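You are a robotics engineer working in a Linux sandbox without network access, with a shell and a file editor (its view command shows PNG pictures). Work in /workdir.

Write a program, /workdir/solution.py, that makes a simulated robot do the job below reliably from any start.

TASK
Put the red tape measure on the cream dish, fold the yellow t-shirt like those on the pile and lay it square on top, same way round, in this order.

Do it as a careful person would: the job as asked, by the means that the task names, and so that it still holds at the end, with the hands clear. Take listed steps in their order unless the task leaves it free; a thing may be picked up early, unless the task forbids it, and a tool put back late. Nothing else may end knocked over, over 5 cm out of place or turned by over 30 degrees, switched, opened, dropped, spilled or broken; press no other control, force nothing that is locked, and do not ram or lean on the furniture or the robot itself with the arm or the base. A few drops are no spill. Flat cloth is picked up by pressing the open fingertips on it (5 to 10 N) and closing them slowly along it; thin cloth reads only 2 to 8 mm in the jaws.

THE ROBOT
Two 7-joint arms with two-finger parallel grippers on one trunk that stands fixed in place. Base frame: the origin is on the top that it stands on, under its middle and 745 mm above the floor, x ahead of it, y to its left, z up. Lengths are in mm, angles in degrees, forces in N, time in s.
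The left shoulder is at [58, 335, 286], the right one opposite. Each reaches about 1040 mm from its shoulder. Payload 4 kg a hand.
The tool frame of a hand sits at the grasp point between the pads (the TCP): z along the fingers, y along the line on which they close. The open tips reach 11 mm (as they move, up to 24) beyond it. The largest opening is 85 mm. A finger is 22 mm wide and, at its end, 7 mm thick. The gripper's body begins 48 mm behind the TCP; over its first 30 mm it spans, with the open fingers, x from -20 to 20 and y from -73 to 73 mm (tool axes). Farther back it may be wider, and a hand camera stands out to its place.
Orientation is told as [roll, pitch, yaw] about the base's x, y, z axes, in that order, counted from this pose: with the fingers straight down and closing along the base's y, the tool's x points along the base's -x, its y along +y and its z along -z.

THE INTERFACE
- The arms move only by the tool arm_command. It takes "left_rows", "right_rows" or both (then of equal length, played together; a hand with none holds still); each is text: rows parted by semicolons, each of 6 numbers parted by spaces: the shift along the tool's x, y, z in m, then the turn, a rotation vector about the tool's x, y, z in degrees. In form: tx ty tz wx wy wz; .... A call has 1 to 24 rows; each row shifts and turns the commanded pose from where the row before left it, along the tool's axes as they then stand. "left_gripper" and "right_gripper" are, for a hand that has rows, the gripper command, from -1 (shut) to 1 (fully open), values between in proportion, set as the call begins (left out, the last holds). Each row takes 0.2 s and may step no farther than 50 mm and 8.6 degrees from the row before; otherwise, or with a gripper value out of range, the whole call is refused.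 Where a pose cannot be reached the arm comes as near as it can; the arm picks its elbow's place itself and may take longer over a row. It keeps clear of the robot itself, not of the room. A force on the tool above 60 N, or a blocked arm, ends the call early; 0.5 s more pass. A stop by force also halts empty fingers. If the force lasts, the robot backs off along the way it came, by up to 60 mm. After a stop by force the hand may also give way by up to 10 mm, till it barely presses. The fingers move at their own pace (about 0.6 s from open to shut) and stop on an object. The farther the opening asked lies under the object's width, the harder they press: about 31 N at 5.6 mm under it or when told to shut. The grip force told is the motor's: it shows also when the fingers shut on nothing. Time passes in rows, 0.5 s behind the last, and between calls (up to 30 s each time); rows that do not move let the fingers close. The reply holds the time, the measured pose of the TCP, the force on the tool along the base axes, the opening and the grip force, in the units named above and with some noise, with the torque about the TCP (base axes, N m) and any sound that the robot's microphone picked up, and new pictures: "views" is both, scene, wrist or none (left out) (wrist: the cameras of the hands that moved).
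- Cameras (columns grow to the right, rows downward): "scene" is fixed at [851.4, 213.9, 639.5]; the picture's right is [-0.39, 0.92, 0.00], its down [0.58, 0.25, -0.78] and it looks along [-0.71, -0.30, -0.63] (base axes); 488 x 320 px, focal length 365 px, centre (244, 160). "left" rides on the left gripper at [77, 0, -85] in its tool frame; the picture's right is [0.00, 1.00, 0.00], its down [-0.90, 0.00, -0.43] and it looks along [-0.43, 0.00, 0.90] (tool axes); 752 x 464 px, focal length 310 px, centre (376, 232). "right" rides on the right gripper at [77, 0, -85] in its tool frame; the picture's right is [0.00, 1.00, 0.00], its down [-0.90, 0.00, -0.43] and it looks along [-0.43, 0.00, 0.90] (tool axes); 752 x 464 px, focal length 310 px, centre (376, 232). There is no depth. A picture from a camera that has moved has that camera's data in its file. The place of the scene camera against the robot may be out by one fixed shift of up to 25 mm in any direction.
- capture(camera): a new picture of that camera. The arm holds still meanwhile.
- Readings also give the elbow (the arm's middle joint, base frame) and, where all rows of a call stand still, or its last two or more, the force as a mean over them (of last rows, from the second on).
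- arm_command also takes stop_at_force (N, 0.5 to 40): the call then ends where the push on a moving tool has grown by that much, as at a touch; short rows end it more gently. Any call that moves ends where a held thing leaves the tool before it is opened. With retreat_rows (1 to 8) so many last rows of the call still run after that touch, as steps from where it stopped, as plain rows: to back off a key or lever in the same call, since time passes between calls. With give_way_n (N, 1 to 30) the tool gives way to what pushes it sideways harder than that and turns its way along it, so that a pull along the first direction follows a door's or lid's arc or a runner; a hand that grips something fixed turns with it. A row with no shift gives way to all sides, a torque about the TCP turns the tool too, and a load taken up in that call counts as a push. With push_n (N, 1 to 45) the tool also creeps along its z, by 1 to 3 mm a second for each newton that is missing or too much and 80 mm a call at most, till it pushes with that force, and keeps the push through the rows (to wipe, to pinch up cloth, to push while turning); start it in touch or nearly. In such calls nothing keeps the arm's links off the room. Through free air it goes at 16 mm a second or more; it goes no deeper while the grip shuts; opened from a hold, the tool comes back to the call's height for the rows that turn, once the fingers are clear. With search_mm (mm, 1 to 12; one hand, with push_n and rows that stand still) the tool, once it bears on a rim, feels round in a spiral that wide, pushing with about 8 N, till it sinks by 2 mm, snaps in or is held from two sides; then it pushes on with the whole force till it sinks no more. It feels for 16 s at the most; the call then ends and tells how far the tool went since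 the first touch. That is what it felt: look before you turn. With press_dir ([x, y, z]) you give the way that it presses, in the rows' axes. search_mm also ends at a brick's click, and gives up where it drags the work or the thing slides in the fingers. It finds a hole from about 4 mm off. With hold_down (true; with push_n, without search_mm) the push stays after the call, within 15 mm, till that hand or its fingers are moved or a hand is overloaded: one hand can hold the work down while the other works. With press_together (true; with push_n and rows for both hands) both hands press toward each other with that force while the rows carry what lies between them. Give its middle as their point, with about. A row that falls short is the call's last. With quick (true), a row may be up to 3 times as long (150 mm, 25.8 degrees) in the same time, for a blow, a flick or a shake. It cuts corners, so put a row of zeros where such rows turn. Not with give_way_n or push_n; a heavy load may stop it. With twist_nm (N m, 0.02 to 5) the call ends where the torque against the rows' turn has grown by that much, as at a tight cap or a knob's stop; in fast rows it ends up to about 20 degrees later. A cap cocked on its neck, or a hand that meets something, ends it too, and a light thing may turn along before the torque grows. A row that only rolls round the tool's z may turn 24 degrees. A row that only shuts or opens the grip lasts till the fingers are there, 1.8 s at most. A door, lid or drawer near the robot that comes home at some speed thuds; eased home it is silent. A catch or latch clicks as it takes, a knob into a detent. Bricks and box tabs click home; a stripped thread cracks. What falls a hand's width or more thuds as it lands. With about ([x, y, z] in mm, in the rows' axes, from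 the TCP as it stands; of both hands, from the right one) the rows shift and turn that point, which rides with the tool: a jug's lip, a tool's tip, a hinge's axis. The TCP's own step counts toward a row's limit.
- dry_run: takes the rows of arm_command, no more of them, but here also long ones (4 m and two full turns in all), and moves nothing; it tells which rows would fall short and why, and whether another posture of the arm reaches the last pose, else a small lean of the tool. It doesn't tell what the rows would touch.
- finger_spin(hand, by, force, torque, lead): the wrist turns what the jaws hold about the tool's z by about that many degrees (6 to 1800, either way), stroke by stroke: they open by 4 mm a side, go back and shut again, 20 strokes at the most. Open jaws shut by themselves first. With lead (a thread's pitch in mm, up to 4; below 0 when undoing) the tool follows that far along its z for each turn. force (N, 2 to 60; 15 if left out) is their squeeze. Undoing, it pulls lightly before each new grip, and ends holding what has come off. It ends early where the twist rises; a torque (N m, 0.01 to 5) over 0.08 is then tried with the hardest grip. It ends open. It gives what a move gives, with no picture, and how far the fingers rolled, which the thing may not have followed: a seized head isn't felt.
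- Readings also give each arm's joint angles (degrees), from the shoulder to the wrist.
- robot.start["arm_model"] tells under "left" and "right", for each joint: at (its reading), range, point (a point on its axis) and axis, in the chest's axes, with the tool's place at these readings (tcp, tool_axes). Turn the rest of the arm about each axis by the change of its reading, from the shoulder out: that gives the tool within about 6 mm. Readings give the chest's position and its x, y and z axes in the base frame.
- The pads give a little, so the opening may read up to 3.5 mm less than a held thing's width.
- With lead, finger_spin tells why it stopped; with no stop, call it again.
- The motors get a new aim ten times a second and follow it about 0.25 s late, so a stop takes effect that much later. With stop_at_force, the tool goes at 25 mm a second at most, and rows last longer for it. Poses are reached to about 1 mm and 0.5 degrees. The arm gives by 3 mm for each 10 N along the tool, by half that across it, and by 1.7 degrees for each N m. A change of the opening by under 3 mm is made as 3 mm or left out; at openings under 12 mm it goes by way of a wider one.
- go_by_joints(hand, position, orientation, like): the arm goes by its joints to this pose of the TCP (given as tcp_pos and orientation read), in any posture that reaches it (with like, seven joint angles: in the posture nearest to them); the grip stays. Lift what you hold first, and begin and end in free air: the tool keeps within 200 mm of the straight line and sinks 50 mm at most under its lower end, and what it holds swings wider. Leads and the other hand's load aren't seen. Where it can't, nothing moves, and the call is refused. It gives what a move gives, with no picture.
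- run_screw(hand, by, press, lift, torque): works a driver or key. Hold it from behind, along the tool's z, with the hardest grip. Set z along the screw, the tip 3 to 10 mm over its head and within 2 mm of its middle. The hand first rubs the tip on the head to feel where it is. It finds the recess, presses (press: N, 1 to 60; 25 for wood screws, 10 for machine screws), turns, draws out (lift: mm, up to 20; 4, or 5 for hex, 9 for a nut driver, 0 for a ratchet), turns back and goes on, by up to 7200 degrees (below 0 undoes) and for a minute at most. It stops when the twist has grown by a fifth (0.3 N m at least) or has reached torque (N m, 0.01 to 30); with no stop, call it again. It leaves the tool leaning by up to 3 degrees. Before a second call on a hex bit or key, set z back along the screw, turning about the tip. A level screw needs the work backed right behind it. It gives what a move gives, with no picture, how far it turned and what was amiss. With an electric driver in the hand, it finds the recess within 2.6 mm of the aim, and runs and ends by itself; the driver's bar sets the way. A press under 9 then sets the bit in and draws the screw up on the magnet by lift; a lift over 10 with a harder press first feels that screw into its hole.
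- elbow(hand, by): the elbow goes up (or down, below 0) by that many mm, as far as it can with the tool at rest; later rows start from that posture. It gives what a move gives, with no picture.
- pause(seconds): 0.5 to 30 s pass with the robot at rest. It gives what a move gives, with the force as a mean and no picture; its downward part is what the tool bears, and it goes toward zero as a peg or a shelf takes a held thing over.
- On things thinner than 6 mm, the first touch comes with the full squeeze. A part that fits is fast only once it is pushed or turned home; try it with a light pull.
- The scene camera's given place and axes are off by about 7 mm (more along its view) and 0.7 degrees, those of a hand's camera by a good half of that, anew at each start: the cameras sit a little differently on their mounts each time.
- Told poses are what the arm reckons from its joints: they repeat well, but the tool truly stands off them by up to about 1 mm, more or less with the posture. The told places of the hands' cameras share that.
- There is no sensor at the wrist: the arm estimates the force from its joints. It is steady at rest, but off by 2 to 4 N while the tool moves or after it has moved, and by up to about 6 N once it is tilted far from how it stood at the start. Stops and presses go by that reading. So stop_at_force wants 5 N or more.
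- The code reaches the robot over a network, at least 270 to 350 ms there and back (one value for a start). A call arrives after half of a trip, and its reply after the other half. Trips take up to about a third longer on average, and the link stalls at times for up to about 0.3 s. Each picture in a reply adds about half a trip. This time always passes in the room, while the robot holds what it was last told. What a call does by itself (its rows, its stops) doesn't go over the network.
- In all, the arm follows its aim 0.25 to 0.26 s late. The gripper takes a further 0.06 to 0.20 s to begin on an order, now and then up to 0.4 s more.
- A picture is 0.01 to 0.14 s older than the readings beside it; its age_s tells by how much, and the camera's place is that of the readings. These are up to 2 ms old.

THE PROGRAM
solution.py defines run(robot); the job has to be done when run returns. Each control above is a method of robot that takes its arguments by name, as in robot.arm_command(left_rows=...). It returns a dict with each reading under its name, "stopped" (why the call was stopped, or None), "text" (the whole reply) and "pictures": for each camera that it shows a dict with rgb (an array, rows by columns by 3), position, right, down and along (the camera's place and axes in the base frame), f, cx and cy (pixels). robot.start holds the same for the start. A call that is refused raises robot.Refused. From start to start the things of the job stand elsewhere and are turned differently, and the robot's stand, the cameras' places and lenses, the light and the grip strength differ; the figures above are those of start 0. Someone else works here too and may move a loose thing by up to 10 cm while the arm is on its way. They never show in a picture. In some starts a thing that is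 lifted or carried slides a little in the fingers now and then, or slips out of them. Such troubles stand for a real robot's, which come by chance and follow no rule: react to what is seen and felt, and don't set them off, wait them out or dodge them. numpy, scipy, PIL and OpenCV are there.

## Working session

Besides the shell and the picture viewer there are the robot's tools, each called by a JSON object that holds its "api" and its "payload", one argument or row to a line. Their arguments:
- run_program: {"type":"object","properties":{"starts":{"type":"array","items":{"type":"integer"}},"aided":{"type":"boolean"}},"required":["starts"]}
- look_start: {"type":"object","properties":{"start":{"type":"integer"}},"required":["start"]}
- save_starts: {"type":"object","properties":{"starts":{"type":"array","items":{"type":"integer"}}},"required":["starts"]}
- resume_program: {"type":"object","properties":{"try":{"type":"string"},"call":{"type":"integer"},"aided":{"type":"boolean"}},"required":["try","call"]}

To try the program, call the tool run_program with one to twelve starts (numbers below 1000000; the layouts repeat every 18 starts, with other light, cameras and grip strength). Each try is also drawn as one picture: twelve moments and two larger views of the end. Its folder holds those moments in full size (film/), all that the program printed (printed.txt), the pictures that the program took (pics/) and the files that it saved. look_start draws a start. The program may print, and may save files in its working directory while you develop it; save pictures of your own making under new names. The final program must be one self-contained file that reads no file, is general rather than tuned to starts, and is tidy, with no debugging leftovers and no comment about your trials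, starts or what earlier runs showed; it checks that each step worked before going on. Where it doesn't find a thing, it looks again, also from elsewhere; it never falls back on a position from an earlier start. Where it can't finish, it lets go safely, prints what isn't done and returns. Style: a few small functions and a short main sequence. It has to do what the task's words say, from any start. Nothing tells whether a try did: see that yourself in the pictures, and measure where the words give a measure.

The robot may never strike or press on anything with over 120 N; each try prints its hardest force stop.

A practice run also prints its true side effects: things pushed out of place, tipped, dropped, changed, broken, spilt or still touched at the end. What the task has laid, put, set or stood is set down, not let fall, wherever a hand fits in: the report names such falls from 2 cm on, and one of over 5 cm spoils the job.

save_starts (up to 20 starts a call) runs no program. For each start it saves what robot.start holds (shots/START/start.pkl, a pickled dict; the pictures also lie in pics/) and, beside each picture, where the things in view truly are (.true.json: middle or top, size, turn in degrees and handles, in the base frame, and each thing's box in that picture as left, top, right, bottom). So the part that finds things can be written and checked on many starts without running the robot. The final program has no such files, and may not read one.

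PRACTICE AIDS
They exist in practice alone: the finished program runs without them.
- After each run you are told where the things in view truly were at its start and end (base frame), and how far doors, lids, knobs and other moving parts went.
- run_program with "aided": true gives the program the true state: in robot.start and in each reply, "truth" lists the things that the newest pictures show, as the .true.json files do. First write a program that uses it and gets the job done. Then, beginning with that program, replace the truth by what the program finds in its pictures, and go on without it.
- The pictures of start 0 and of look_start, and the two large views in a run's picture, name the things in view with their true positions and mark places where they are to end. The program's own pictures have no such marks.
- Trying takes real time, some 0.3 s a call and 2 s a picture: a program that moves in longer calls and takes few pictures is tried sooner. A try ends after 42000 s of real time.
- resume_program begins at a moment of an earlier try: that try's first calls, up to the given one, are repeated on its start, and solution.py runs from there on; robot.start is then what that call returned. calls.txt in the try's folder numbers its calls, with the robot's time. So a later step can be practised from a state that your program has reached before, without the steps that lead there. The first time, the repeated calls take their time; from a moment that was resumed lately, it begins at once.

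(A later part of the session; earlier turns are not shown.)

```bash
cd /workdir/dev && cat parts/e_cloth.py parts/h_steps.py
```

```text
# ---------------------------------------------------------------- handling cloth
# A grip is a frame on the cloth's edge that points out of the cloth.

HOVER, PRESS, TIP_BITE = 190, 9, 32


def pinch_pose(grip, bite):
    return pose(place(grip, (0, -bite)), 0, grip[2] + 90)


def roomy(table, grip, bite):
    """The grip on a tip of cloth, swung round the inner finger until the outer one has room on the table."""
    swung = {turn: shifted(shifted(grip, (0, -bite), turn), (0, bite)) for turn in (0, 25, -25, 50, -50, 75, -75)}
    return swung[max(swung, key=lambda turn: min(table.room(place(swung[turn], (0, 20))), 50) - abs(turn) / 20)]


def half_turns(paths):
    """The paths with each hand either way round, turning as little as it can against the line between the hands."""
    paths = {hand: np.array(path) for hand, path in paths.items()}
    line = wrap(heading(paths[LEFT] - paths[RIGHT]) - 90) if len(paths) == 2 else 0
    for hand, path in paths.items():
        path[:, 3] = line + np.unwrap(path[:, 3] - line, period=180)
    choices = [[path + pose((0, 0), 0, easy_yaw(hand, path.mean(0), path[:, 3].mean() + turn) - path[:, 3].mean()) for turn in (0, 180)]
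               for hand, path in paths.items()]
    return [dict(zip(paths, choice)) for choice in product(*choices)]


def beside_pile(table, outlines):
    points = np.vstack([np.empty((0, 2)), *outlines])
    points = points[clearance(points, table.things["pile"]) > 20]
    if not len(points):
        raise Setback("no cloth under the hand")
    return points


def sight(arms, grips, yaws, height):
    """The grips, moved along their headings to where each hand's own camera finds the edge, or to where the trunk leaves room."""
    arms.approach({hand: pose(grip, HOVER, yaws[hand]) for hand, grip in grips.items()})
    edges = {hand: edge_near(beside_pile(arms.table, [outline for outline, _ in arms.view(hand).cloths(height)]), grip)
             for hand, grip in grips.items()}
    return {hand: shifted(edge, (0, np.clip(clearance(edge, FEET) - 66, -14, 0))) for hand, edge in edges.items()}


def pinch(arms, grips, yaws, bite, thickness=2, brush=0):
    """One finger pins the cloth while the other slides up to it over the table and takes all its layers.

    Coming down, the inner finger can brush a raised edge outward, so that it ends between the two.
    """
    def jaws(hand, width, height=0):
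        tilt = -vec(grips[hand][2]) * min(np.degrees(np.arctan2(thickness, width + 7)), 2.5 * thickness)
        return pose(place(grips[hand], (0, width / 2 - bite - min(brush, height))), thickness / 2 + height, yaws[hand], tilt)

    spare = np.clip(min(arms.table.room(grip[:2]) for grip in grips.values()) - 16, 9, 20)
    widths = np.r_[np.linspace(min(bite + spare, 80), 26, 2 + (bite > 27)), 0]
    arms.move({hand: [jaws(hand, widths[0], height) for height in (90, 28, 14, 7, 1)] for hand in grips}, widths[0])
    arms.stay(grips, 3, push_n=PRESS)
    for wider, width in zip(widths, widths[1:]):
        steps = {hand: arms.poses[hand] + np.linspace(0, jaws(hand, max(width, thickness)) - jaws(hand, wider), 2) for hand in grips}
        arms.send({hand: rows(step) + [STILL] for hand, step in steps.items()}, width, push_n=PRESS)
    arms.holding.update(grips)
    if any(arms.read(hand, "gripper_width") < 0.7 for hand in grips):
        raise Setback("the fingers shut on nothing")


def grasp(arms, grips, paths, bite, thickness=2, brush=0):
    """Pinches the cloth with the hands turned to suit the paths that follow, and returns those paths."""
    paths = arms.easiest(half_turns({hand: [pinch_pose(grip, bite), *paths[hand]] for hand, grip in grips.items()}))
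    yaws = {hand: path[0, 3] for hand, path in paths.items()}
    found = sight(arms, grips, yaws, thickness + 3)
    pinch(arms, found, yaws, bite, thickness, brush)
    fading = np.linspace(1, 0, len(next(iter(paths.values()))))[:, None] ** 2
    return {hand: (path + fading * pose(found[hand] - grips[hand], 0, 0))[1:] for hand, path in paths.items()}


def within_reach(hand, path, anchor):
    """The path, drawn toward the anchor wherever the hand would have to lean too far."""
    def lean_cost(station):
        return settle(keyframes({hand: [station]}, [parked(1 - hand, (0, -1000 * SIDE[hand]), 80)] * 2)[0], [hand], np.zeros(4))[1]

    path = np.array(path)
    for station in path:
        while norm(station[:2] - anchor[:2]) > 10 and lean_cost(pose(station, station[2], station[3])) > 25:
            station[:2] += 10 * unit(anchor[:2] - station[:2])
    return path


def lay(arms, paths, way=None, stroke=40):
    """Carries the held cloth along the paths, lets go at their end and strokes its edge down."""
    arms.move(paths, step=36)
    arms.holding.clear()
    arms.stay(paths, 1, 28)
    strokes = {}
    for hand, path in paths.items():
        here, onward = arms.poses[hand], vec(heading(path[-1] - path[-3]) if way is None else way)
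        strokes[hand] = within_reach(hand, [here + pose((stroke + out) * onward, up, 0) for out, up in ((-22, 4), (0, 15), (5, 100))], here)
    arms.move(strokes)


def share_out(grips, paths, first_hands=(LEFT, RIGHT)):
    """Two grips and their paths, each given to the hand that it suits."""
    spots = np.stack([np.vstack([grip[:2], np.array(path)[:, :2]]) for grip, path in zip(grips, paths)], 1)
    first = min(first_hands, key=lambda hand: awkwardness(spots[:, ::SIDE[hand]]).sum())
    return dict(zip((first, 1 - first), grips)), dict(zip((first, 1 - first), paths))


def sweep(frame, across, hang):
    """The path that lays hanging cloth out behind a hand, which ends on the frame's x axis."""
    stations = ((hang + 70, hang + 25), (hang - 20, hang - 55), (40, 22), (0, 6))
    return [pose(place(frame, (across, -back)), height, frame[2] + 90) for back, height in stations]


def arc(start, end, yaw, rise, top):
    """The path that turns a flap over from one spot to another."""
    return [pose(start + (end - start) * (1 - np.cos(angle)) / 2, 3 + rise * norm(end - start) / 2 * np.sin(angle) + top * min(angle, 1), yaw)
            for angle in np.linspace(0, np.pi, 15)[1:]]


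def let_go(arms):
    """Sets down whatever is held, where there is room if it hangs, and lifts the hands clear."""
    hands = [hand for hand in arms.holding if arms.read(hand, "gripper_width") > 0.7]
    arms.holding.clear()
    with suppress(Setback):
        if hands and arms.poses[hands, 2].max() > 150:
            spots = arms.table.spots(30)
            spot = spots[np.argmax(arms.table.room(spots) - sum(remoteness(hand, spots) for hand in hands))]
            shift = pose(spot - arms.poses[hands, :2].mean(0), 0, 0)
            arms.move({hand: [arms.raised(hand, 420) + shift if hand in hands else parked(hand, spot)] for hand in (LEFT, RIGHT)})
        if hands:
            arms.move({hand: [arms.raised(hand, min(arms.poses[hand, 2], 90))] for hand in hands})
            arms.move({hand: [arms.raised(hand, min(arms.poses[hand, 2], 20))] for hand in hands}, stop_at_force=6)
    for hand in np.argsort(-arms.poses[:, 2]):
        with suppress(Setback):
            arms.move({hand: [arms.poses[hand] + pose((0, 0), 4, 0)]})
            arms.stay([hand], 1, min(WIDE_OPEN, arms.read(hand, "gripper_width") + 25))
            rise = max(20, 150 - arms.poses[hand, 2])
            arms.move({hand: [arms.poses[hand] + pose(aside, rise, 0) for aside in ((0, 0), (40, 50 * SIDE[hand]))]})


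# ---------------------------------------------------------------- spreading the shirt out

def draw_out(job, tip, facing):
    """Hangs the shirt from a tip and trails it on the table, its print up; the other hand takes the far sleeve."""
    arms, holder, tail = job.arms, 1 - job.plus_hand, site(job, tail_need)[0]
    tip, start = roomy(job.table, tip, TIP_BITE), place(tail, (0, TAIL_LENGTH))
    options = []
    for side in (90, -90):
        first = easy_yaw(holder, tip, tip[2] + side)
        turned = easy_yaw(holder, start, first + tail[2] - facing - 25)
        stations = [pose(place(tail, (0, y)), height, turned) for y, height in ((TAIL_LENGTH, 465), (TAIL_LENGTH - 65, 400), (0, 180))]
        options.append({holder: [pose(tip, 130, first), pose((tip[:2] + start) / 2, 470, first), *stations]})
    path = arms.easiest(options)[holder]
    yaws = {holder: path[0][3]}
    pinch(arms, sight(arms, {holder: tip}, yaws, 8), yaws, TIP_BITE)
    arms.move({holder: path[:3]})
    arms.move({holder: path[3:]})
    trailing = place(tail, (0, TAIL_LENGTH - 90))
    outlines = [outline for outline, _ in arms.look(start, HOVER).cloths() if depth_in(outline, trailing) > -50]
    end = roomy(job.table, corner(beside_pile(job.table, outlines), tail[2]), TIP_BITE)
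    grasp(arms, {job.plus_hand: end}, {job.plus_hand: [pose(end, 300, tail[2])]}, TIP_BITE)


def lay_by_sleeves(job):
    """Stretches the shirt between the hands and lays it down with its hem trailing."""
    arms, frame = job.arms, site(job, hem_out_need)[0]
    end = shifted(frame, (0, CUFF_LINE), 180)
    first = min((LEFT, RIGHT), key=lambda hand: handling(end[None], both(215, 0, -360), [hand])[0])
    sides = {first: 1, 1 - first: -1}

    def hanging(hand, half):
        return pose(place(end, (sides[hand] * half, -220)), 370, end[2] + 90)

    half = min(norm(np.diff(arms.poses[:, :2], axis=0)) / 2, 185)
    paths = arms.easiest(half_turns({hand: [hanging(hand, half), *sweep(end, side * 215, 290)] for hand, side in sides.items()}))
    arms.move({hand: [arms.poses[hand] + pose((0, 0), 150, 0), path[0]] for hand, path in paths.items()})
    arms.move({hand: [pose(hanging(hand, 218), 370, path[0, 3])] for hand, path in paths.items()}, step=5, stop_at_force=5)
    half = norm(np.diff(arms.poses[:, :2], axis=0)) / 2 - 8
    lay(arms, {hand: [pose(station, station[2], paths[hand][0, 3]) for station in sweep(end, side * half, 290)] for hand, side in sides.items()})
    examine(job, frame, [(0, 300)])
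    return frame, {hand: -side for hand, side in sides.items()}


def unfold(job):
    """From any state, gets a sleeve into each hand and the hem out on the table."""
    stage, frame, outline = job.shirt
    if stage == "face up":
        tip = corner(outline, frame[2] - 100)
    else:
        middle = centroid(outline)
        tip = corner(outline, heading(outline[norm(outline - middle, axis=1).argmax()] - middle))
    draw_out(job, tip, tip[2] + 180 * (stage == "face up"))
    frame, sides = lay_by_sleeves(job)
    if job.shirt.stage == "crumpled":  # one hand had a corner of the hem, and the sleeve trails behind it
        outline = job.shirt.outline
        sleeve = max((corner(outline, frame[2] + turn) for turn in (-45, 45)), key=lambda tip: np.abs(local(frame, tip)).sum())
        grips = {hand: sleeve if side * local(frame, sleeve)[0] > 0 else corner(outline, frame[2] - 125 * side) for hand, side in sides.items()}
        grasp(job.arms, grips, {hand: [] for hand in grips}, TIP_BITE)
        lay_by_sleeves(job)


def lay_flat(job):
    """Lifts the shirt by the corners of its hem and lays it out at full length."""
    _, frame, outline = job.shirt
    goal = site(job, flat_need)[0]
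    end = shifted(goal, (0, LENGTH - 25))
    grips = [np.array([*corner(outline, frame[2] + turn)[:2], frame[2] + 0.7 * turn]) for turn in (-45, 45)]
    grips, _ = share_out(grips, [[grip] for grip in grips])
    paths = {}
    for hand, grip in grips.items():
        across = (HEM_HALF - 17) * (1 if hand == job.plus_hand else -1)
        held = np.sign(local(frame, grip)[0]) * abs(across)
        paths[hand] = [pose(place(frame, (held, LENGTH - back)), height, frame[2] + 90) for back, height in ((50, 150), (150, 440))]
        paths[hand] += sweep(end, across, 395)
    paths = grasp(job.arms, grips, paths, 34)
    job.arms.move({hand: path[:3] for hand, path in paths.items()})
    lay(job.arms, {hand: path[3:] for hand, path in paths.items()})
    examine(job, goal)


# ---------------------------------------------------------------- folding

def side_grips(shirt, side):
    """The tip of that side's sleeve, and its seam above the hem."""
    x, y = local(shirt.frame, shirt.outline).T
    spots = [side * x - 0.35 * np.abs(y - CUFF[1]) - 1000 * (y > 220), side * x - np.abs(y - SEAM_GRIP)]
    return [np.array([*shirt.outline[merit.argmax()], shirt.frame[2] - 90 * side]) for merit in spots]


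def make_room(job):
    """Drags the shirt by one side, if that is worth it for the next folds; tells whether it did."""
    stage, frame, _ = job.shirt
    least, best = fold_need(job, frame[None], stage)[0] - DRAG_PRICE, None
    for side in (1, -1):
        grips = side_grips(job.shirt, side)
        held = local(frame, np.array(grips)) - (side * DRAG_BITE, 0)
        taking = handling(frame[None], [local(frame, np.array(grips))])[0] + lack(25 - job.table.room(np.array(grips)[:, :2])).sum()

        def cost(frames):
            shift = local(frame, place(frames[:, None], held)) - held
            dragging = (lack(2 * np.abs(shift[..., 1]) - side * shift[..., 0] - 10) + shift[..., 0] ** 2 / 5e4).sum(-1)
            return taking + dragging + handling(frames, [held]) + fold_need(job, frames, stage)

        if taking < least:
            goal, total = job.table.best_site(cost)
            if total < least:
                least, best = total, (grips, held, goal)
    if best is None:
        return False
    grips, held, goal = best
    goal[2] = frame[2] + wrap(goal[2] - frame[2])
    middle = held.mean(0)
    stations = np.linspace(shifted(frame, middle), shifted(goal, middle), 6)
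    paths = [[pose(place(station, spot - middle), 6, station[2]) for station in stations] for spot in held]
    lay(job.arms, grasp(job.arms, *share_out(grips, paths), DRAG_BITE, 3), grips[0][2] + goal[2] - frame[2])
    examine(job, goal, stages=[stage])
    return True


def fold_side(job):
    stage, frame, _ = job.shirt
    side = min(AFTER_FOLD[stage], key=lambda side: side_need(job, frame[None], stage, side)[0])
    grips, paths = side_grips(job.shirt, side), []
    for grip in grips:
        start = place(grip, (0, -BITE))
        x, y = local(frame, start)
        paths.append(arc(start, place(frame, (2 * side * FOLD_LINE - x, y)), frame[2], 0.6, 12))
    lay(job.arms, grasp(job.arms, *share_out(grips, paths), BITE))
    examine(job, frame, stages=[AFTER_FOLD[stage][side], stage])


def span_at(shirt, length):
    """The middle of the folded shirt at that length, and how far from it the hands take hold."""
    x, y = local(shirt.frame, shirt.outline).T
    x = x[np.argsort(np.abs(y - length))[:40]]
    return (x.min() + x.max()) / 2, np.clip(np.ptp(x) / 2 - 13, 60, HAND_GAP / 2)


def fold_in_half(job):
    """Brings the hem over to the shoulders."""
    shirt = job.shirt
    pull = min(PULLS, key=lambda pull: half_fold_need(job, shirt.frame[None], pull)[0])
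    pulled, yaw = shifted(shirt.frame, (0, pull)), shirt.frame[2] + 90
    middle, half = span_at(shirt, LENGTH - 35)
    grips, paths = [], []
    for across in (half, -half):
        grips.append(shifted(shirt.frame, (middle + across, LENGTH)))
        start, end = place(pulled, [(middle + across, LENGTH - HEM_BITE), (span_at(shirt, 80)[0] + across, HEM_LANDING + HEM_BITE)])
        paths.append([pose(start, 6, yaw), *arc(start, end, yaw, 0.75, 14)])
    lay(job.arms, grasp(job.arms, *share_out(grips, paths, [job.plus_hand]), HEM_BITE, 4), stroke=HEM_STROKE)
    examine(job, pulled, [(0, 100)], ["packet", "strip"])


def turn_over(packet, pile, across):
    """The path that lifts the packet by its shoulders until it hangs, and lays it on the pile from its fold on."""
    hang, angles = (LENGTH + HEM_LANDING) / 2 - PACKET_GRIP - 10, np.linspace(0, 1.57, 12)
    up = [pose(place(packet, (across, PACKET_GRIP + 0.7 * hang * (1 - np.cos(angle)))), 8 + (hang + 20) * np.sin(angle),
               packet[2] + 90, 16 * np.cos(angle) * vec(packet[2])) for angle in angles[1::2]]
    down = [pose(place(pile, (-across, PACKET_GRIP + hang - (hang + 8) * np.sin(angle))), PACKET_TOP + hang * np.cos(angle) ** 1.3,
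                 pile[2] + 90, END_LEAN * np.sin(angle) * vec(pile[2])) for angle in angles]
    return up + [pose(end, PACKET_TOP + hang + 20, end[3]) for end in (up[-1], down[0])] + down


def hangs_folded(arms, packet):
    """Whether the hands have all of the packet, so that nothing of it trails on the table."""
    cloth = np.vstack([outline for hand in (LEFT, RIGHT) for outline, _ in arms.view(hand).cloths(30)] or [packet[:2]])
    x, y = (local(packet, cloth[clearance(cloth, arms.table.things["pile"]) > 50]) - local(packet, arms.poses.mean(0))).T
    print("HANG", np.round(np.percentile(y[np.abs(x) < 150], [0, 3, 97, 100])))
    return True


def pat_down(job):
    """Presses the folded shirt flat at its fold and at its shoulders."""
    arms, spots = job.arms, place(job.pile, [(x, y) for y in PATS for x in (-22, 22)])
    options = [choice for hand in (LEFT, RIGHT) for choice in half_turns({hand: [pose(spot, 115, job.pile[2]) for spot in spots]})]
    (hand, path), = arms.easiest(options).items()
    arms.approach({hand: pose(path[0], 140, path[0, 3])})
    for station in path:
        arms.move({hand: [arms.raised(hand, 115), station, pose(station, 80, station[3])]})
        arms.move({hand: [pose(station, 40, station[3])]}, step=5, stop_at_force=6)


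def lay_on_pile(job):
    """Takes hem and shoulders together, and turns the packet face up as it goes down on the pile."""
    locate_pile(job, place(job.pile, (0, FOLDED_LENGTH / 2)))
    middle, half = span_at(job.shirt, PACKET_GRIP)
    packet = shifted(job.shirt.frame, (middle, 0))
    grips = [shifted(packet, (across, 22), 180) for across in (half, -half)]
    paths = [turn_over(packet, job.pile, across) for across in (half, -half)]
    paths = grasp(job.arms, *share_out(grips, paths, [job.plus_hand]), PACKET_GRIP - 20, 6.5, brush=14)
    for hand, path in paths.items():
        path[7:] = within_reach(hand, path[7:], path[-1])
    job.arms.move({hand: path[:7] for hand, path in paths.items()}, step=32)
    hangs_folded(job.arms, packet)
    job.arms.move({hand: path[7:8] for hand, path in paths.items()}, step=32)
    lay(job.arms, {hand: path[8:] for hand, path in paths.items()}, job.pile[2] + 180, stroke=PACKET_GRIP)
    job.arms.look(place(job.pile, (0, FOLDED_LENGTH / 2)), 380)
    pat_down(job)
    job.arms.look(place(job.pile, (0, FOLDED_LENGTH / 2)), 380)
    return True


def shift_dish(job, goal):
    return norm(goal - job.dish) < 25 or persist(job, slide_dish, 5, goal)


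def advance_shirt(job):
    """Takes the shirt one stage on from where it is; where a stage will not give way, it begins afresh."""
    stage = job.shirt.stage
    if stage == "unknown":
        examine(job, job.shirt.frame, stages=[stage for stage in job.stages[-1:] if stage in SHAPES])
        return
    if job.stages[-3:] == [stage] * 3 or stage == "hem out" and job.stages[-2:] == [stage] * 2:
        stage = "crumpled"
    job.stages.append(stage)
    try:
        if stage in ("crumpled", "face up"):
            shift_dish(job, job.parking)
            unfold(job)
        elif stage == "hem out":
            lay_flat(job)
        elif stage == "packet":
            if push_need(job.table, job.dish, job.home[None], job.shirt)[0] < 2:
                shift_dish(job, job.home)
            return lay_on_pile(job)
        elif not make_room(job):
            fold_in_half(job) if stage == "strip" else fold_side(job)
    except Setback:
        job.shirt = job.shirt._replace(stage="unknown")
        raise


def persist(job, step, turns, *details):
    """Repeats a step until it finds its work done, letting go safely after each setback."""
    for _ in range(turns):
        try:
            if step(job, *details):
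                return True
        except (Setback, job.arms.robot.Refused) as setback:
            print("Setback:", setback)
            let_go(job.arms)
    return False


def run(robot):
    job = Job(robot)
    if not (persist(job, survey, 2) and persist(job, put_tape_on_dish, 6)):
        print("Not done: the tape measure is not on the dish, and the t-shirt is not folded.")
        return
    job.home, job.parking = job.dish, dish_parking(job)
    if not persist(job, advance_shirt, 30):
        print("Not done: the t-shirt does not lie folded on the pile.")
    if not shift_dish(job, job.home):
        print("Not done: the dish is not back in its place.")
    job.arms.approach({})
```

```bash
cd /workdir/dev && cat parts/g_shirt.py
```

```text
# ---------------------------------------------------------------- the shirt's stages and the room that they need

SHAPES = {"flat": garment(OPEN_SIDE, OPEN_SIDE), "plus open": garment(OPEN_SIDE, FOLDED_SIDE),
          "minus open": garment(FOLDED_SIDE, OPEN_SIDE), "strip": garment(FOLDED_SIDE, FOLDED_SIDE),
          "packet": garment(PACKET_SIDE, PACKET_SIDE) * (1, 1.1)}
AFTER_FOLD = {"flat": {1: "minus open", -1: "plus open"}, "plus open": {1: "strip"}, "minus open": {-1: "strip"}}
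HEM = [(x, LENGTH) for x in range(-150, 151, 15)] + list(product((-HEM_HALF, HEM_HALF), range(LENGTH - 120, LENGTH, 15)))
CUFF_LINE = 165  # where the hands end, along the shirt, when they lay it down by its sleeves
TAIL_LENGTH = 370
BITE, DRAG_BITE, FOLD_LINE, SEAM_GRIP, HAND_GAP = 24, 19, 86, 365, 142
HEM_BITE, HEM_LANDING, HEM_STROKE, PACKET_GRIP, PACKET_TOP, END_LEAN = 28, 50, 60, 84, 68, 25
PULLS = (0, 35, 55, 75, 95)
PATS = (200, 50)
DRAG_PRICE, PUSH_PRICE = 4, 5

Shirt = namedtuple("Shirt", "stage frame outline")


def both(x, *ys):
    return [[(x, y), (-x, y)] for y in ys]


def find_hem(outline, expected):
    """The shirt's frame as its two squarest corners give it, and how far its lower part is from that."""
    tree, found = cKDTree(outline), []
    for direction in range(0, 360, 10):
        plus, minus = corner(outline, direction - 45), corner(outline, direction + 45)
        frame = shifted(np.array([*(plus + minus)[:2] / 2, heading(plus - minus) + 90]), (0, -LENGTH))
        found.append((frame, tree.query(place(frame, HEM))[0].mean()))
    return min(found, key=lambda hem: hem[1] + min(abs(wrap(hem[0][2] - expected)) / 10, 8))


def recognise(table, outline, printed, stages, direction):
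    """The shirt, at one of the stages that are expected of it or else at an earlier one."""
    hem, misfit = find_hem(outline, direction)
    fits = [(*fit(table, outline, SHAPES[stage], [direction]), stage) for stage in stages]
    fits.append((*fit(table, outline, SHAPES["flat"], [direction, hem[2]]), "face up" if printed else "flat"))
    frame, agreement, stage = max(fits, key=lambda found: found[1])
    if agreement > 0.72:
        return Shirt(stage, frame, outline)
    across = local(hem, outline)[:, 0]
    sleeves_out = min(across.max(), -across.min()) > HEM_HALF + 10 and np.ptp(across) > 380
    return Shirt("hem out" if misfit < 12 and sleeves_out and area(outline) > 80000 else "crumpled", hem, outline)


def examine(job, frame, spots=((0, 110), (0, 350)), stages=()):
    """Looks at these spots of the frame, and at others until the whole shirt has been seen."""
    chart, spots, elsewhere = Chart(job.table), list(place(frame, spots)), job.table.lookouts()
    middle = np.mean(spots, 0)
    for looks in range(12):
        chart.add(job.arms.look(spots.pop(0)), 12 if "packet" in stages else 5)
        outline, unseen, printed = chart.garment_near(middle)
        if not spots:
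            spots = [elsewhere.pop()] if outline is None and elsewhere else list(unseen[len(unseen) // 2:][:1])
        if not spots:
            break
    if outline is None:
        raise Setback("the t-shirt was not found")
    job.shirt = recognise(job.table, outline, printed, stages, frame[2])


def tail_need(job, frames):
    holds = [[(0, 0), (0, TAIL_LENGTH)]]
    return (job.table.crowding(frames, np.vstack(both(70, 120, TAIL_LENGTH + 50))) + handling(frames, holds, [1 - job.plus_hand])
            + remoteness(1 - job.plus_hand, place(frames, (0, TAIL_LENGTH + 80))))


def hem_out_need(job, frames):
    zone = np.vstack(both(225, CUFF_LINE - 10) + both(HEM_HALF + 15, LENGTH + 30))
    holds = both(215, CUFF_LINE - 20, LENGTH + 100) + both(HEM_HALF, LENGTH)
    return job.table.crowding(frames, zone) + job.table.crowding(frames, zone + (0, 90), True) + handling(frames, holds)


def side_need(job, frames, stage, side):
    zone = np.array([(-70, 45), (128, 60), (262, 105), (178, SEAM_GRIP), (155, LENGTH), (-70, LENGTH)]) * (side, 1)
    holds = np.array([[CUFF, (HEM_HALF, SEAM_GRIP)], [(-70, CUFF[1]), (10, SEAM_GRIP)]]) * (side, 1)
    later = fold_need(job, frames, AFTER_FOLD[stage][side])
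    after_drag = DRAG_PRICE + np.sqrt(later) / (4 if stage == "flat" else 1.2)
    return job.table.crowding(frames, zone) + handling(frames, holds) + np.minimum(later, after_drag)


def half_fold_need(job, frames, pull):
    """The hem may pull the strip a little way, so that the shoulders come to lie on the table."""
    pulled = np.vstack(both(HALF_WIDTH, max(pull - 12, 0) - 12, pull + LENGTH))
    holds = both(HAND_GAP / 2, pull + 20, LENGTH)
    return 2 * job.table.crowding(frames, pulled) + handling(frames, holds, [job.plus_hand]) + pull / 50


def fold_need(job, frames, stage):
    """How much room the folds that are still to come lack, with the shirt in each of the frames."""
    if stage in AFTER_FOLD:
        return np.min([side_need(job, frames, stage, side) for side in AFTER_FOLD[stage]], 0)
    return np.min([half_fold_need(job, frames, pull) for pull in PULLS], 0)


def flat_need(job, frames):
    swept = np.vstack(both(100, -70) + both(CUFF[0], 20, CUFF[1]) + both(HEM_HALF, LENGTH + 20))
    holds = both(HEM_HALF - 15, 0, LENGTH)
    return job.table.crowding(frames, swept, True) / 3 + handling(frames, holds, [job.plus_hand]) + fold_need(job, frames, "flat")


def site(job, need):
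    return job.table.best_site(lambda frames: need(job, frames))


def push_need(table, starts, goals, shirt):
    """How hard it is to push the dish straight from the starts to the goals, past the shirt."""
    middle, radius = cv2.minEnclosingCircle(shirt.outline.astype(np.float32))
    others = [(*middle, radius - 10), *(disc for name, discs in table.things.items() if name != "dish" for disc in discs)]
    way, track = unit(goals - starts), np.linspace(starts, goals, 12)
    fingers = np.array([starts - PUSH_FROM * way, goals - DISH_RADIUS * way])
    gaps = np.vstack([np.minimum(clearance(track, others), table.margin(track)) - DISH_RADIUS, clearance(fingers, others) - 30])
    return lack(12 - gaps).sum(0) + np.minimum(remoteness(LEFT, fingers).sum(0), remoteness(RIGHT, fingers).sum(0)) / 2


def dish_parking(job):
    """Where the dish has to wait so that the shirt can be spread out; its own place if that will do."""
    def sites(*dishes):
        job.table.things["dish"] = [(*dish, DISH_RADIUS) for dish in dishes]
        return [site(job, need) for need in (tail_need, hem_out_need, flat_need)]

    spots = job.table.spots(15)
    pushing = push_need(job.table, job.dish, spots, job.shirt) + push_need(job.table, spots, job.dish, job.shirt)
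    nearness = sum(lack(420 - norm(spots - place(frame, (0, LENGTH / 2)), axis=1)) / 20 for frame, _ in sites()[1:])
    best = np.argmin(pushing + nearness + norm(spots - job.dish, axis=1) / 200)
    parked_cost, home_cost = (sum(cost for _, cost in sites(dish)) for dish in (spots[best], job.dish))
    return spots[best] if parked_cost + pushing[best] + PUSH_PRICE < home_cost else job.dish
```

```bash
cd /workdir/dev && cat parts/b_vision.py parts/f_things.py
```

```text
# ---------------------------------------------------------------- pictures

def disc(radius):
    return cv2.getStructuringElement(cv2.MORPH_ELLIPSE, (2 * radius + 1, 2 * radius + 1))


def grown(mask, radius):
    return cv2.dilate(mask.astype(np.uint8), disc(radius)) > 0


def rings(mask):
    """The rim of each patch of the mask, as indices."""
    return [tuple(ring[:, 0, ::-1].T) for ring in cv2.findContours(mask.astype(np.uint8), cv2.RETR_EXTERNAL, cv2.CHAIN_APPROX_NONE)[0]]


def unshaded(image):
    """The image rebuilt from its sharp edges alone, which takes soft shadows out."""
    across, down = np.diff(image, axis=1, append=image[:, -1:]), np.diff(image, axis=0, append=image[-1:])
    sharp = grown(np.hypot(across, down) > 0.06, 1)
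    source = np.diff(across * sharp, axis=1, prepend=0) + np.diff(down * sharp, axis=0, prepend=0)
    rows, columns = (2 * np.cos(np.pi * np.arange(n) / n) - 2 for n in image.shape)
    laplace = rows[:, None] + columns
    laplace[0, 0] = 1
    return idctn(dctn(source) / laplace)


def past_fingers(shape):
    """The pixels of a hand's camera that the open fingers do not hide."""
    half = np.array([(2, 2), (2, 385), (100, 345), (170, 312), (228, 268), (290, 268), (290, 350), (268, 415)])
    polygon = np.vstack([half, (half * [-1, 1] + [shape[1] - 1, 0])[::-1]])
    return cv2.fillPoly(np.zeros(shape, np.uint8), [polygon.astype(np.int32)], 1) > 0


class View:
    """A picture from a hand's camera, with heights counted from the table."""

    def __init__(self, picture, hand, table):
        self.hand, self.table, self.position = hand, table, np.array(picture["position"])
        self.axes = np.array([picture["right"], picture["down"], picture["along"]])
        self.focal, self.centre = picture["f"], np.array([picture["cx"], picture["cy"]]) - 0.5
        self.rgb = picture["rgb"]
        red, green, blue = cv2.split(np.log(cv2.GaussianBlur(self.rgb.astype(np.float32), (0, 0), 1.3) + 3))
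        self.redness, self.yellowness = red - green, green - blue
        self.paleness, self.cloth = blue, unshaded(2 * green - blue)
        self.ground = self.at_height(np.dstack(np.indices(red.shape)[::-1]), 0)
        self.clear = past_fingers(red.shape)

    @property
    def eye(self):
        return self.position + self.table.camera_shifts[self.hand] @ self.axes - [0, 0, self.table.z]

    def at_height(self, pixels, height):
        rays = (pixels - self.centre) / self.focal @ self.axes[:2] + self.axes[2]
        return self.eye[:2] + rays[..., :2] * (height - self.eye[2]) / np.minimum(rays[..., 2:], -0.01)

    def sample(self, image, points, height=0):
        """The image's values at a grid of places, and 0 where they are out of view."""
        ahead = (points - self.eye[:2]) @ self.axes[:, :2].T + (height - self.eye[2]) * self.axes[:, 2]
        pixels = self.centre + self.focal * ahead[..., :2] / np.maximum(ahead[..., 2:], 1)
        return cv2.remap(image.astype(np.float32), pixels.astype(np.float32), None, cv2.INTER_LINEAR)

    def slant(self, points):
        return norm(points[..., :2] - self.eye[:2], axis=-1) / self.eye[2]

    def on_table(self):
        return self.clear & (self.table.margin(self.ground) > 3)

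    def wood(self, image, percentile):
        """The image's value on the bare top."""
        warm = self.on_table() & (self.redness + self.yellowness > 0.4) & (self.rgb[..., 0] > 40)
        return np.percentile(image[warm], percentile) if warm.any() else np.inf

    def blobs(self, mask, height, least_area):
        """For each patch of the mask on the table: its outline at that height, and its pixels."""
        mask = cv2.morphologyEx((mask & self.on_table()).astype(np.uint8), cv2.MORPH_OPEN, disc(2))
        for contour in cv2.findContours(mask, cv2.RETR_EXTERNAL, cv2.CHAIN_APPROX_NONE)[0]:
            outline = self.at_height(contour[:, 0], height)
            if area(outline) > least_area:
                yield outline, cv2.drawContours(np.zeros_like(mask), [contour], 0, 1, -1) > 0

    def red(self):
        """The pixels of the tape measure, and of the red rock printed on the shirts' fronts."""
        redder, yellower = (image - self.wood(image, 30) for image in (self.redness, self.yellowness))
        return (redder > np.maximum(0.4, yellower / 2)) & self.on_table()

    def rock(self, cloth):
        """The pixels of a shirt that belong to the rock in its print."""
        return cloth & (self.redness > np.median(self.redness[cloth]) + 0.33)

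    def cloths(self, height=4):
        """The yellow garments, as blobs."""
        level, red = self.cloth - self.wood(self.cloth, 12), grown(self.red(), 4)
        for _, inside in self.blobs((level > 0.55) & (self.yellowness > 0.55), height, 2500):
            around = grown(inside, 3)
            ring = grown(inside, 14) & ~around & self.on_table()
            wood = np.median(level[ring]) if ring.any() else 0
            cut = wood + min((np.median(level[inside]) - wood) / 2, 0.7)
            yellow = self.yellowness > 0.6 * np.median(self.yellowness[inside])
            hull = cv2.fillConvexPoly(np.zeros(inside.shape, np.uint8), cv2.convexHull(cv2.findNonZero(inside.astype(np.uint8))), 1)
            yield from self.blobs(around & yellow & (level > cut) | red & (hull > 0), height, 2500)

    def rounds(self, image, radius, height, least_step):
        """The middle of the round thing of that size, if there is one, at whose rim the image steps down all around."""
        cell, band = 2.0, 7
        grid = self.eye[:2] + np.dstack(np.mgrid[-500:500:cell, -500:500:cell])
        plan, offsets = self.sample(image, grid, height), cell * np.dstack(np.mgrid[-34:35, -34:35])
        rim, sectors, steps = norm(offsets, axis=-1) - radius, heading(offsets) % 360 // 30, []
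        for sector in range(12):
            inner, outer = ((sectors == sector) & (np.abs(rim - side * band / 2) < band / 2) for side in (-1, 1))
            steps.append(cv2.filter2D(plan, -1, inner / inner.sum() - outer / outer.sum()))
        whole = ~grown(self.sample(self.clear, grid, height) < 0.5, int(radius / cell)) & (self.table.margin(grid) > 0)
        step = np.sort(steps, 0)[1:7].mean(0) * whole * (clearance(grid, FEET + self.table.things.get("pile", [])) > radius - 10)
        return [grid[step == step.max()][0]] if step.max() > least_step else []

    def tapes(self):
        return self.rounds(self.redness + (self.paleness - self.yellowness.clip(max=0.7)) / 4, TAPE_RADIUS, TAPE_HEIGHT - 5, 0.15)

    def dishes(self):
        return self.rounds(self.paleness, DISH_RADIUS, DISH_HEIGHT - 1, 0.33)

    def piles(self):
        """Each folded shirt that lies face up: its middle, and the heading away from its collar."""
        for outline, inside in self.cloths(PILE_HEIGHT - 8):
            rock = np.argwhere(self.rock(inside))[:, ::-1]
            if len(rock) > 30 and 25000 < area(outline) < 70000:
                guess = heading(self.at_height(rock, PILE_HEIGHT).mean(0) - centroid(outline)) + 45
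                frame, agreement = fit(self.table, outline, garment(PACKET_SIDE, PACKET_SIDE), guess + np.array([-20, 0, 20]))
                if agreement > 0.5:
                    yield shifted(frame, (0, FOLDED_LENGTH / 2))


class Chart:
    """A plan of the cloth on the table; each cell is taken from the view that sees it most steeply."""

    def __init__(self, table):
        self.grid = np.dstack(np.mgrid[-200:1000:2.0, -900:900:2.0])
        self.beside_pile = clearance(self.grid, table.things["pile"]) > 12
        self.slant = np.where(table.margin(self.grid) > 3, np.inf, 0)
        self.cloth, self.print = np.zeros((2, *self.slant.shape), np.uint8)

    def add(self, view, height):
        cloth, rock = np.zeros((2, *view.clear.shape), bool)
        for _, inside in view.cloths():
            cloth |= inside
            rock |= view.rock(inside)
        slant = view.slant(self.grid)
        better = (view.sample(view.clear, self.grid, height) > 0.9) & (slant < np.minimum(self.slant, 0.9))
        self.slant[better] = slant[better]
        for plan, mask in ((self.cloth, cloth), (self.print, rock)):
            plan[better] = (self.beside_pile & (view.sample(mask, self.grid, height) > 0.5))[better]

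    def garment_near(self, spot):
        """Its outline, those points of it that border on what was not seen, and whether its print shows."""
        cloth = cv2.morphologyEx(self.cloth, cv2.MORPH_OPEN, disc(2))
        large = [ring for ring in rings(cloth) if area(self.grid[ring]) > 12000]
        if not large:
            return None, [], False
        ring = max(large, key=lambda ring: depth_in(self.grid[ring], spot))
        return self.grid[ring], self.grid[ring][grown(self.slant == np.inf, 2)[ring]], self.print.sum() > 100


# ---------------------------------------------------------------- finding things

class Job:
    """What is known of the room."""

    def __init__(self, robot):
        self.table = Table()
        self.arms = Arms(robot, self.table)
        self.views, self.stages = [], []
        self.dish = self.home = self.parking = self.pile = self.shirt = None
        self.plus_hand = LEFT  # the hand on the +x side of the shirt as it lies face down


def locate(job, finder, name, hints=()):
    """The finder's result from straight above: at the hints, where the survey saw it, then anywhere on the table."""
    sightings = [(view.slant(found), found) for view in job.views for found in finder(view)]
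    sightings = [found for _, found in sorted(sightings, key=lambda sighting: sighting[0])]
    for spot in (*hints, *sightings[:3], *job.table.lookouts()):
        for _ in range(3):
            aim, view = spot, job.arms.look(spot)
            spot = min(finder(view), key=view.slant, default=None)
            if spot is None:
                break
            if norm(spot[:2] - aim[:2]) < 20:
                return spot
    raise Setback(f"the {name} was not found")


def locate_dish(job, *hints):
    job.dish = locate(job, View.dishes, "dish", hints)
    job.table.things["dish"] = [(*job.dish, DISH_RADIUS)]


def locate_pile(job, *hints):
    job.pile = shifted(locate(job, View.piles, "pile", hints), (0, -FOLDED_LENGTH / 2))
    job.table.things["pile"] = [(*place(job.pile, spot), 58) for spot in product((-42, 42), (55, 112, 170))]
    sides = place(job.pile, [(-HALF_WIDTH, 100), (HALF_WIDTH, 100)])
    job.plus_hand = min((LEFT, RIGHT), key=lambda hand: (norm(sides[::SIDE[hand]] - SHOULDERS[:, :2], axis=1) ** 4).sum())


def locate_shirt(job):
    """Begins with the yellowest thing that the survey saw off the pile."""
    blobs = [(np.median(view.yellowness[inside]), centroid(outline)) for view in job.views for outline, inside in view.cloths(25)
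             if area(outline) > 10000 and clearance(centroid(outline), job.table.things["pile"]) > 60]
    spot = max(blobs, key=lambda blob: blob[0], default=(0, job.table.spots(100).mean(0)))[1]
    examine(job, np.array([*spot, 0]), [(0, 0)])


def feel_table(job):
    arms, spots = job.arms, job.table.spots(30)
    spot = spots[np.argmax(np.minimum(job.table.room(spots), 110) - remoteness(LEFT, spots) - norm(spots - (380, 200), axis=1) / 20)]
    yaw = easy_yaw(LEFT, spot, 180)
    arms.approach({LEFT: pose(spot, 130, yaw)}, 40)
    arms.move({LEFT: [pose(spot, height, yaw) for height in (60, 35)]})
    arms.move({LEFT: [pose(spot, -20, yaw)]}, step=3, stop_at_force=6)
    arms.stay([LEFT], 6, push_n=6)
    if abs(arms.poses[LEFT, 2]) < 15:
        job.table.z += arms.poses[LEFT, 2]
    arms.take(arms.reading)


def calibrate(job, hand, tape):
    """Finds how the hand's camera sits on its mount: turned by half a turn, it must see a thing in the same place."""
    finder, thing = min((View.dishes, job.dish), (View.tapes, tape), key=lambda option: remoteness(hand, option[1]))
    axes, found = [], []
    for turn in (90, -90):
        job.arms.approach({hand: pose(thing, 240, heading(thing - SHOULDERS[hand, :2]) + 180 + turn)})
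        view = job.arms.view(hand)
        axes.append(view.axes[:, :2].T)
        found += [spot for spot in finder(view) if norm(spot - thing) < 30]
    if len(found) == 2:
        job.table.camera_shifts[hand] += np.linalg.pinv(axes[0] - axes[1]) @ (found[1] - found[0])


def survey(job):
    for spot, yaw in (((380, 300), 180), ((340, 270), 265), ((420, 250), 95), ((330, 150), 150)):
        job.arms.approach({hand: pose((spot[0], spot[1] * SIDE[hand]), 410, 180 + (yaw - 180) * SIDE[hand]) for hand in (LEFT, RIGHT)})
        for hand in (LEFT, RIGHT):
            job.views.append(job.arms.view(hand))
    job.table.find_edges(job.views)
    locate_pile(job)
    locate_dish(job)
    tape = locate(job, View.tapes, "tape measure")
    locate_shirt(job)
    middle, radius = cv2.minEnclosingCircle(job.shirt.outline.astype(np.float32))
    job.table.things.update(shirt=[(*middle, radius - 10)], tape=[(*tape, TAPE_RADIUS)])
    job.table.find_clutter(job.views)
    feel_table(job)
    for hand in (LEFT, RIGHT):
        calibrate(job, hand, tape)
    del job.table.things["tape"]
    return True


# ---------------------------------------------------------------- the tape measure and the dish

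PUSH_FROM = 72


def hover_over(job, hand, finder, thing, offset, yaw):
    """Holds the hand over a thing, at that offset, and returns where its own camera sees the thing."""
    job.arms.approach({hand: pose(thing + offset, HOVER, yaw)})
    seen = min(finder(job.arms.view(hand)), key=lambda found: norm(found - thing), default=None)
    if seen is None or norm(seen - thing) > 20:
        raise Setback("a thing is not where it was")
    return seen


def move_tape(job, tape):
    arms = job.arms
    options = [{hand: [pose(spot, 5, easy_yaw(hand, (tape + job.dish) / 2, yaw)) for spot in (tape, job.dish)]}
               for hand in (LEFT, RIGHT) for yaw in range(0, 360, 30)]
    (hand, (pick, drop)), = arms.easiest(options).items()
    pick[:2] = hover_over(job, hand, View.tapes, tape, 0, pick[3])
    cloth = job.table.things["pile"] + job.table.things.get("shirt", [])
    lift = 45 if clearance(np.linspace(tape, job.dish, 20), cloth).min() > TAPE_RADIUS else 90
    arms.move({hand: [pose(pick, height, pick[3]) for height in (70, 42, 30)]}, 80)
    arms.move({hand: [pose(pick, 4, pick[3])]}, stop_at_force=8)
    if arms.poses[hand, 2] > 12:
        raise Setback("the fingers came down on something")
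    arms.stay([hand], 2, 40)
    if not 45 < arms.read(hand, "gripper_width") < 64:
        raise Setback("the tape measure was missed")
    arms.holding.add(hand)
    arms.move({hand: [pose(pick, lift, pick[3]), pose(drop, lift, drop[3]), pose(drop, 38, drop[3])]}, step=30)
    arms.move({hand: [pose(drop, 3, drop[3])]}, step=3, stop_at_force=5)
    if arms.poses[hand, 2] > DISH_HEIGHT - 1:
        arms.move({hand: [pose(drop, lift, drop[3]), pose(pick, lift, pick[3]), pose(pick, 38, pick[3])]}, step=30)
        arms.move({hand: [pose(pick, 3, pick[3])]}, step=3, stop_at_force=5)
    arms.holding.clear()
    arms.stay([hand], 1, 66)


def put_tape_on_dish(job):
    locate_dish(job, job.dish)
    seen = list(job.arms.look(job.dish).tapes())
    tape = locate(job, View.tapes, "tape measure", seen)
    if norm(tape - job.dish) < DISH_RADIUS - TAPE_RADIUS - 8:
        job.table.things.pop("shirt", None)
        return True
    move_tape(job, tape)


def slide_dish(job, goal):
    """Pushes the dish over the table, with its rim between the open fingers."""
    arms = job.arms
    locate_dish(job, job.dish)
    if norm(goal - job.dish) < 18:
        return True
    way = unit(goal - job.dish)
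    options = [choice for hand in (LEFT, RIGHT)
               for choice in half_turns({hand: [pose(spot - 65 * way, 9, heading(way)) for spot in (job.dish, goal)]})]
    (hand, path), = arms.easiest(options).items()
    yaw = path[0, 3]
    behind = hover_over(job, hand, View.dishes, job.dish, -20 * way, yaw) - PUSH_FROM * way
    arms.move({hand: [pose(behind, height, yaw) for height in (100, 55, 36)]}, 60)
    arms.move({hand: [pose(behind, 9, yaw)]}, stop_at_force=8)
    if arms.poses[hand, 2] > DISH_HEIGHT - 6:
        raise Setback("the fingers came down on something")
    job.dish = goal
    arms.move({hand: [pose(goal - back * way, 9, yaw) for back in (DISH_RADIUS + 2, PUSH_FROM)]}, step=16)
```

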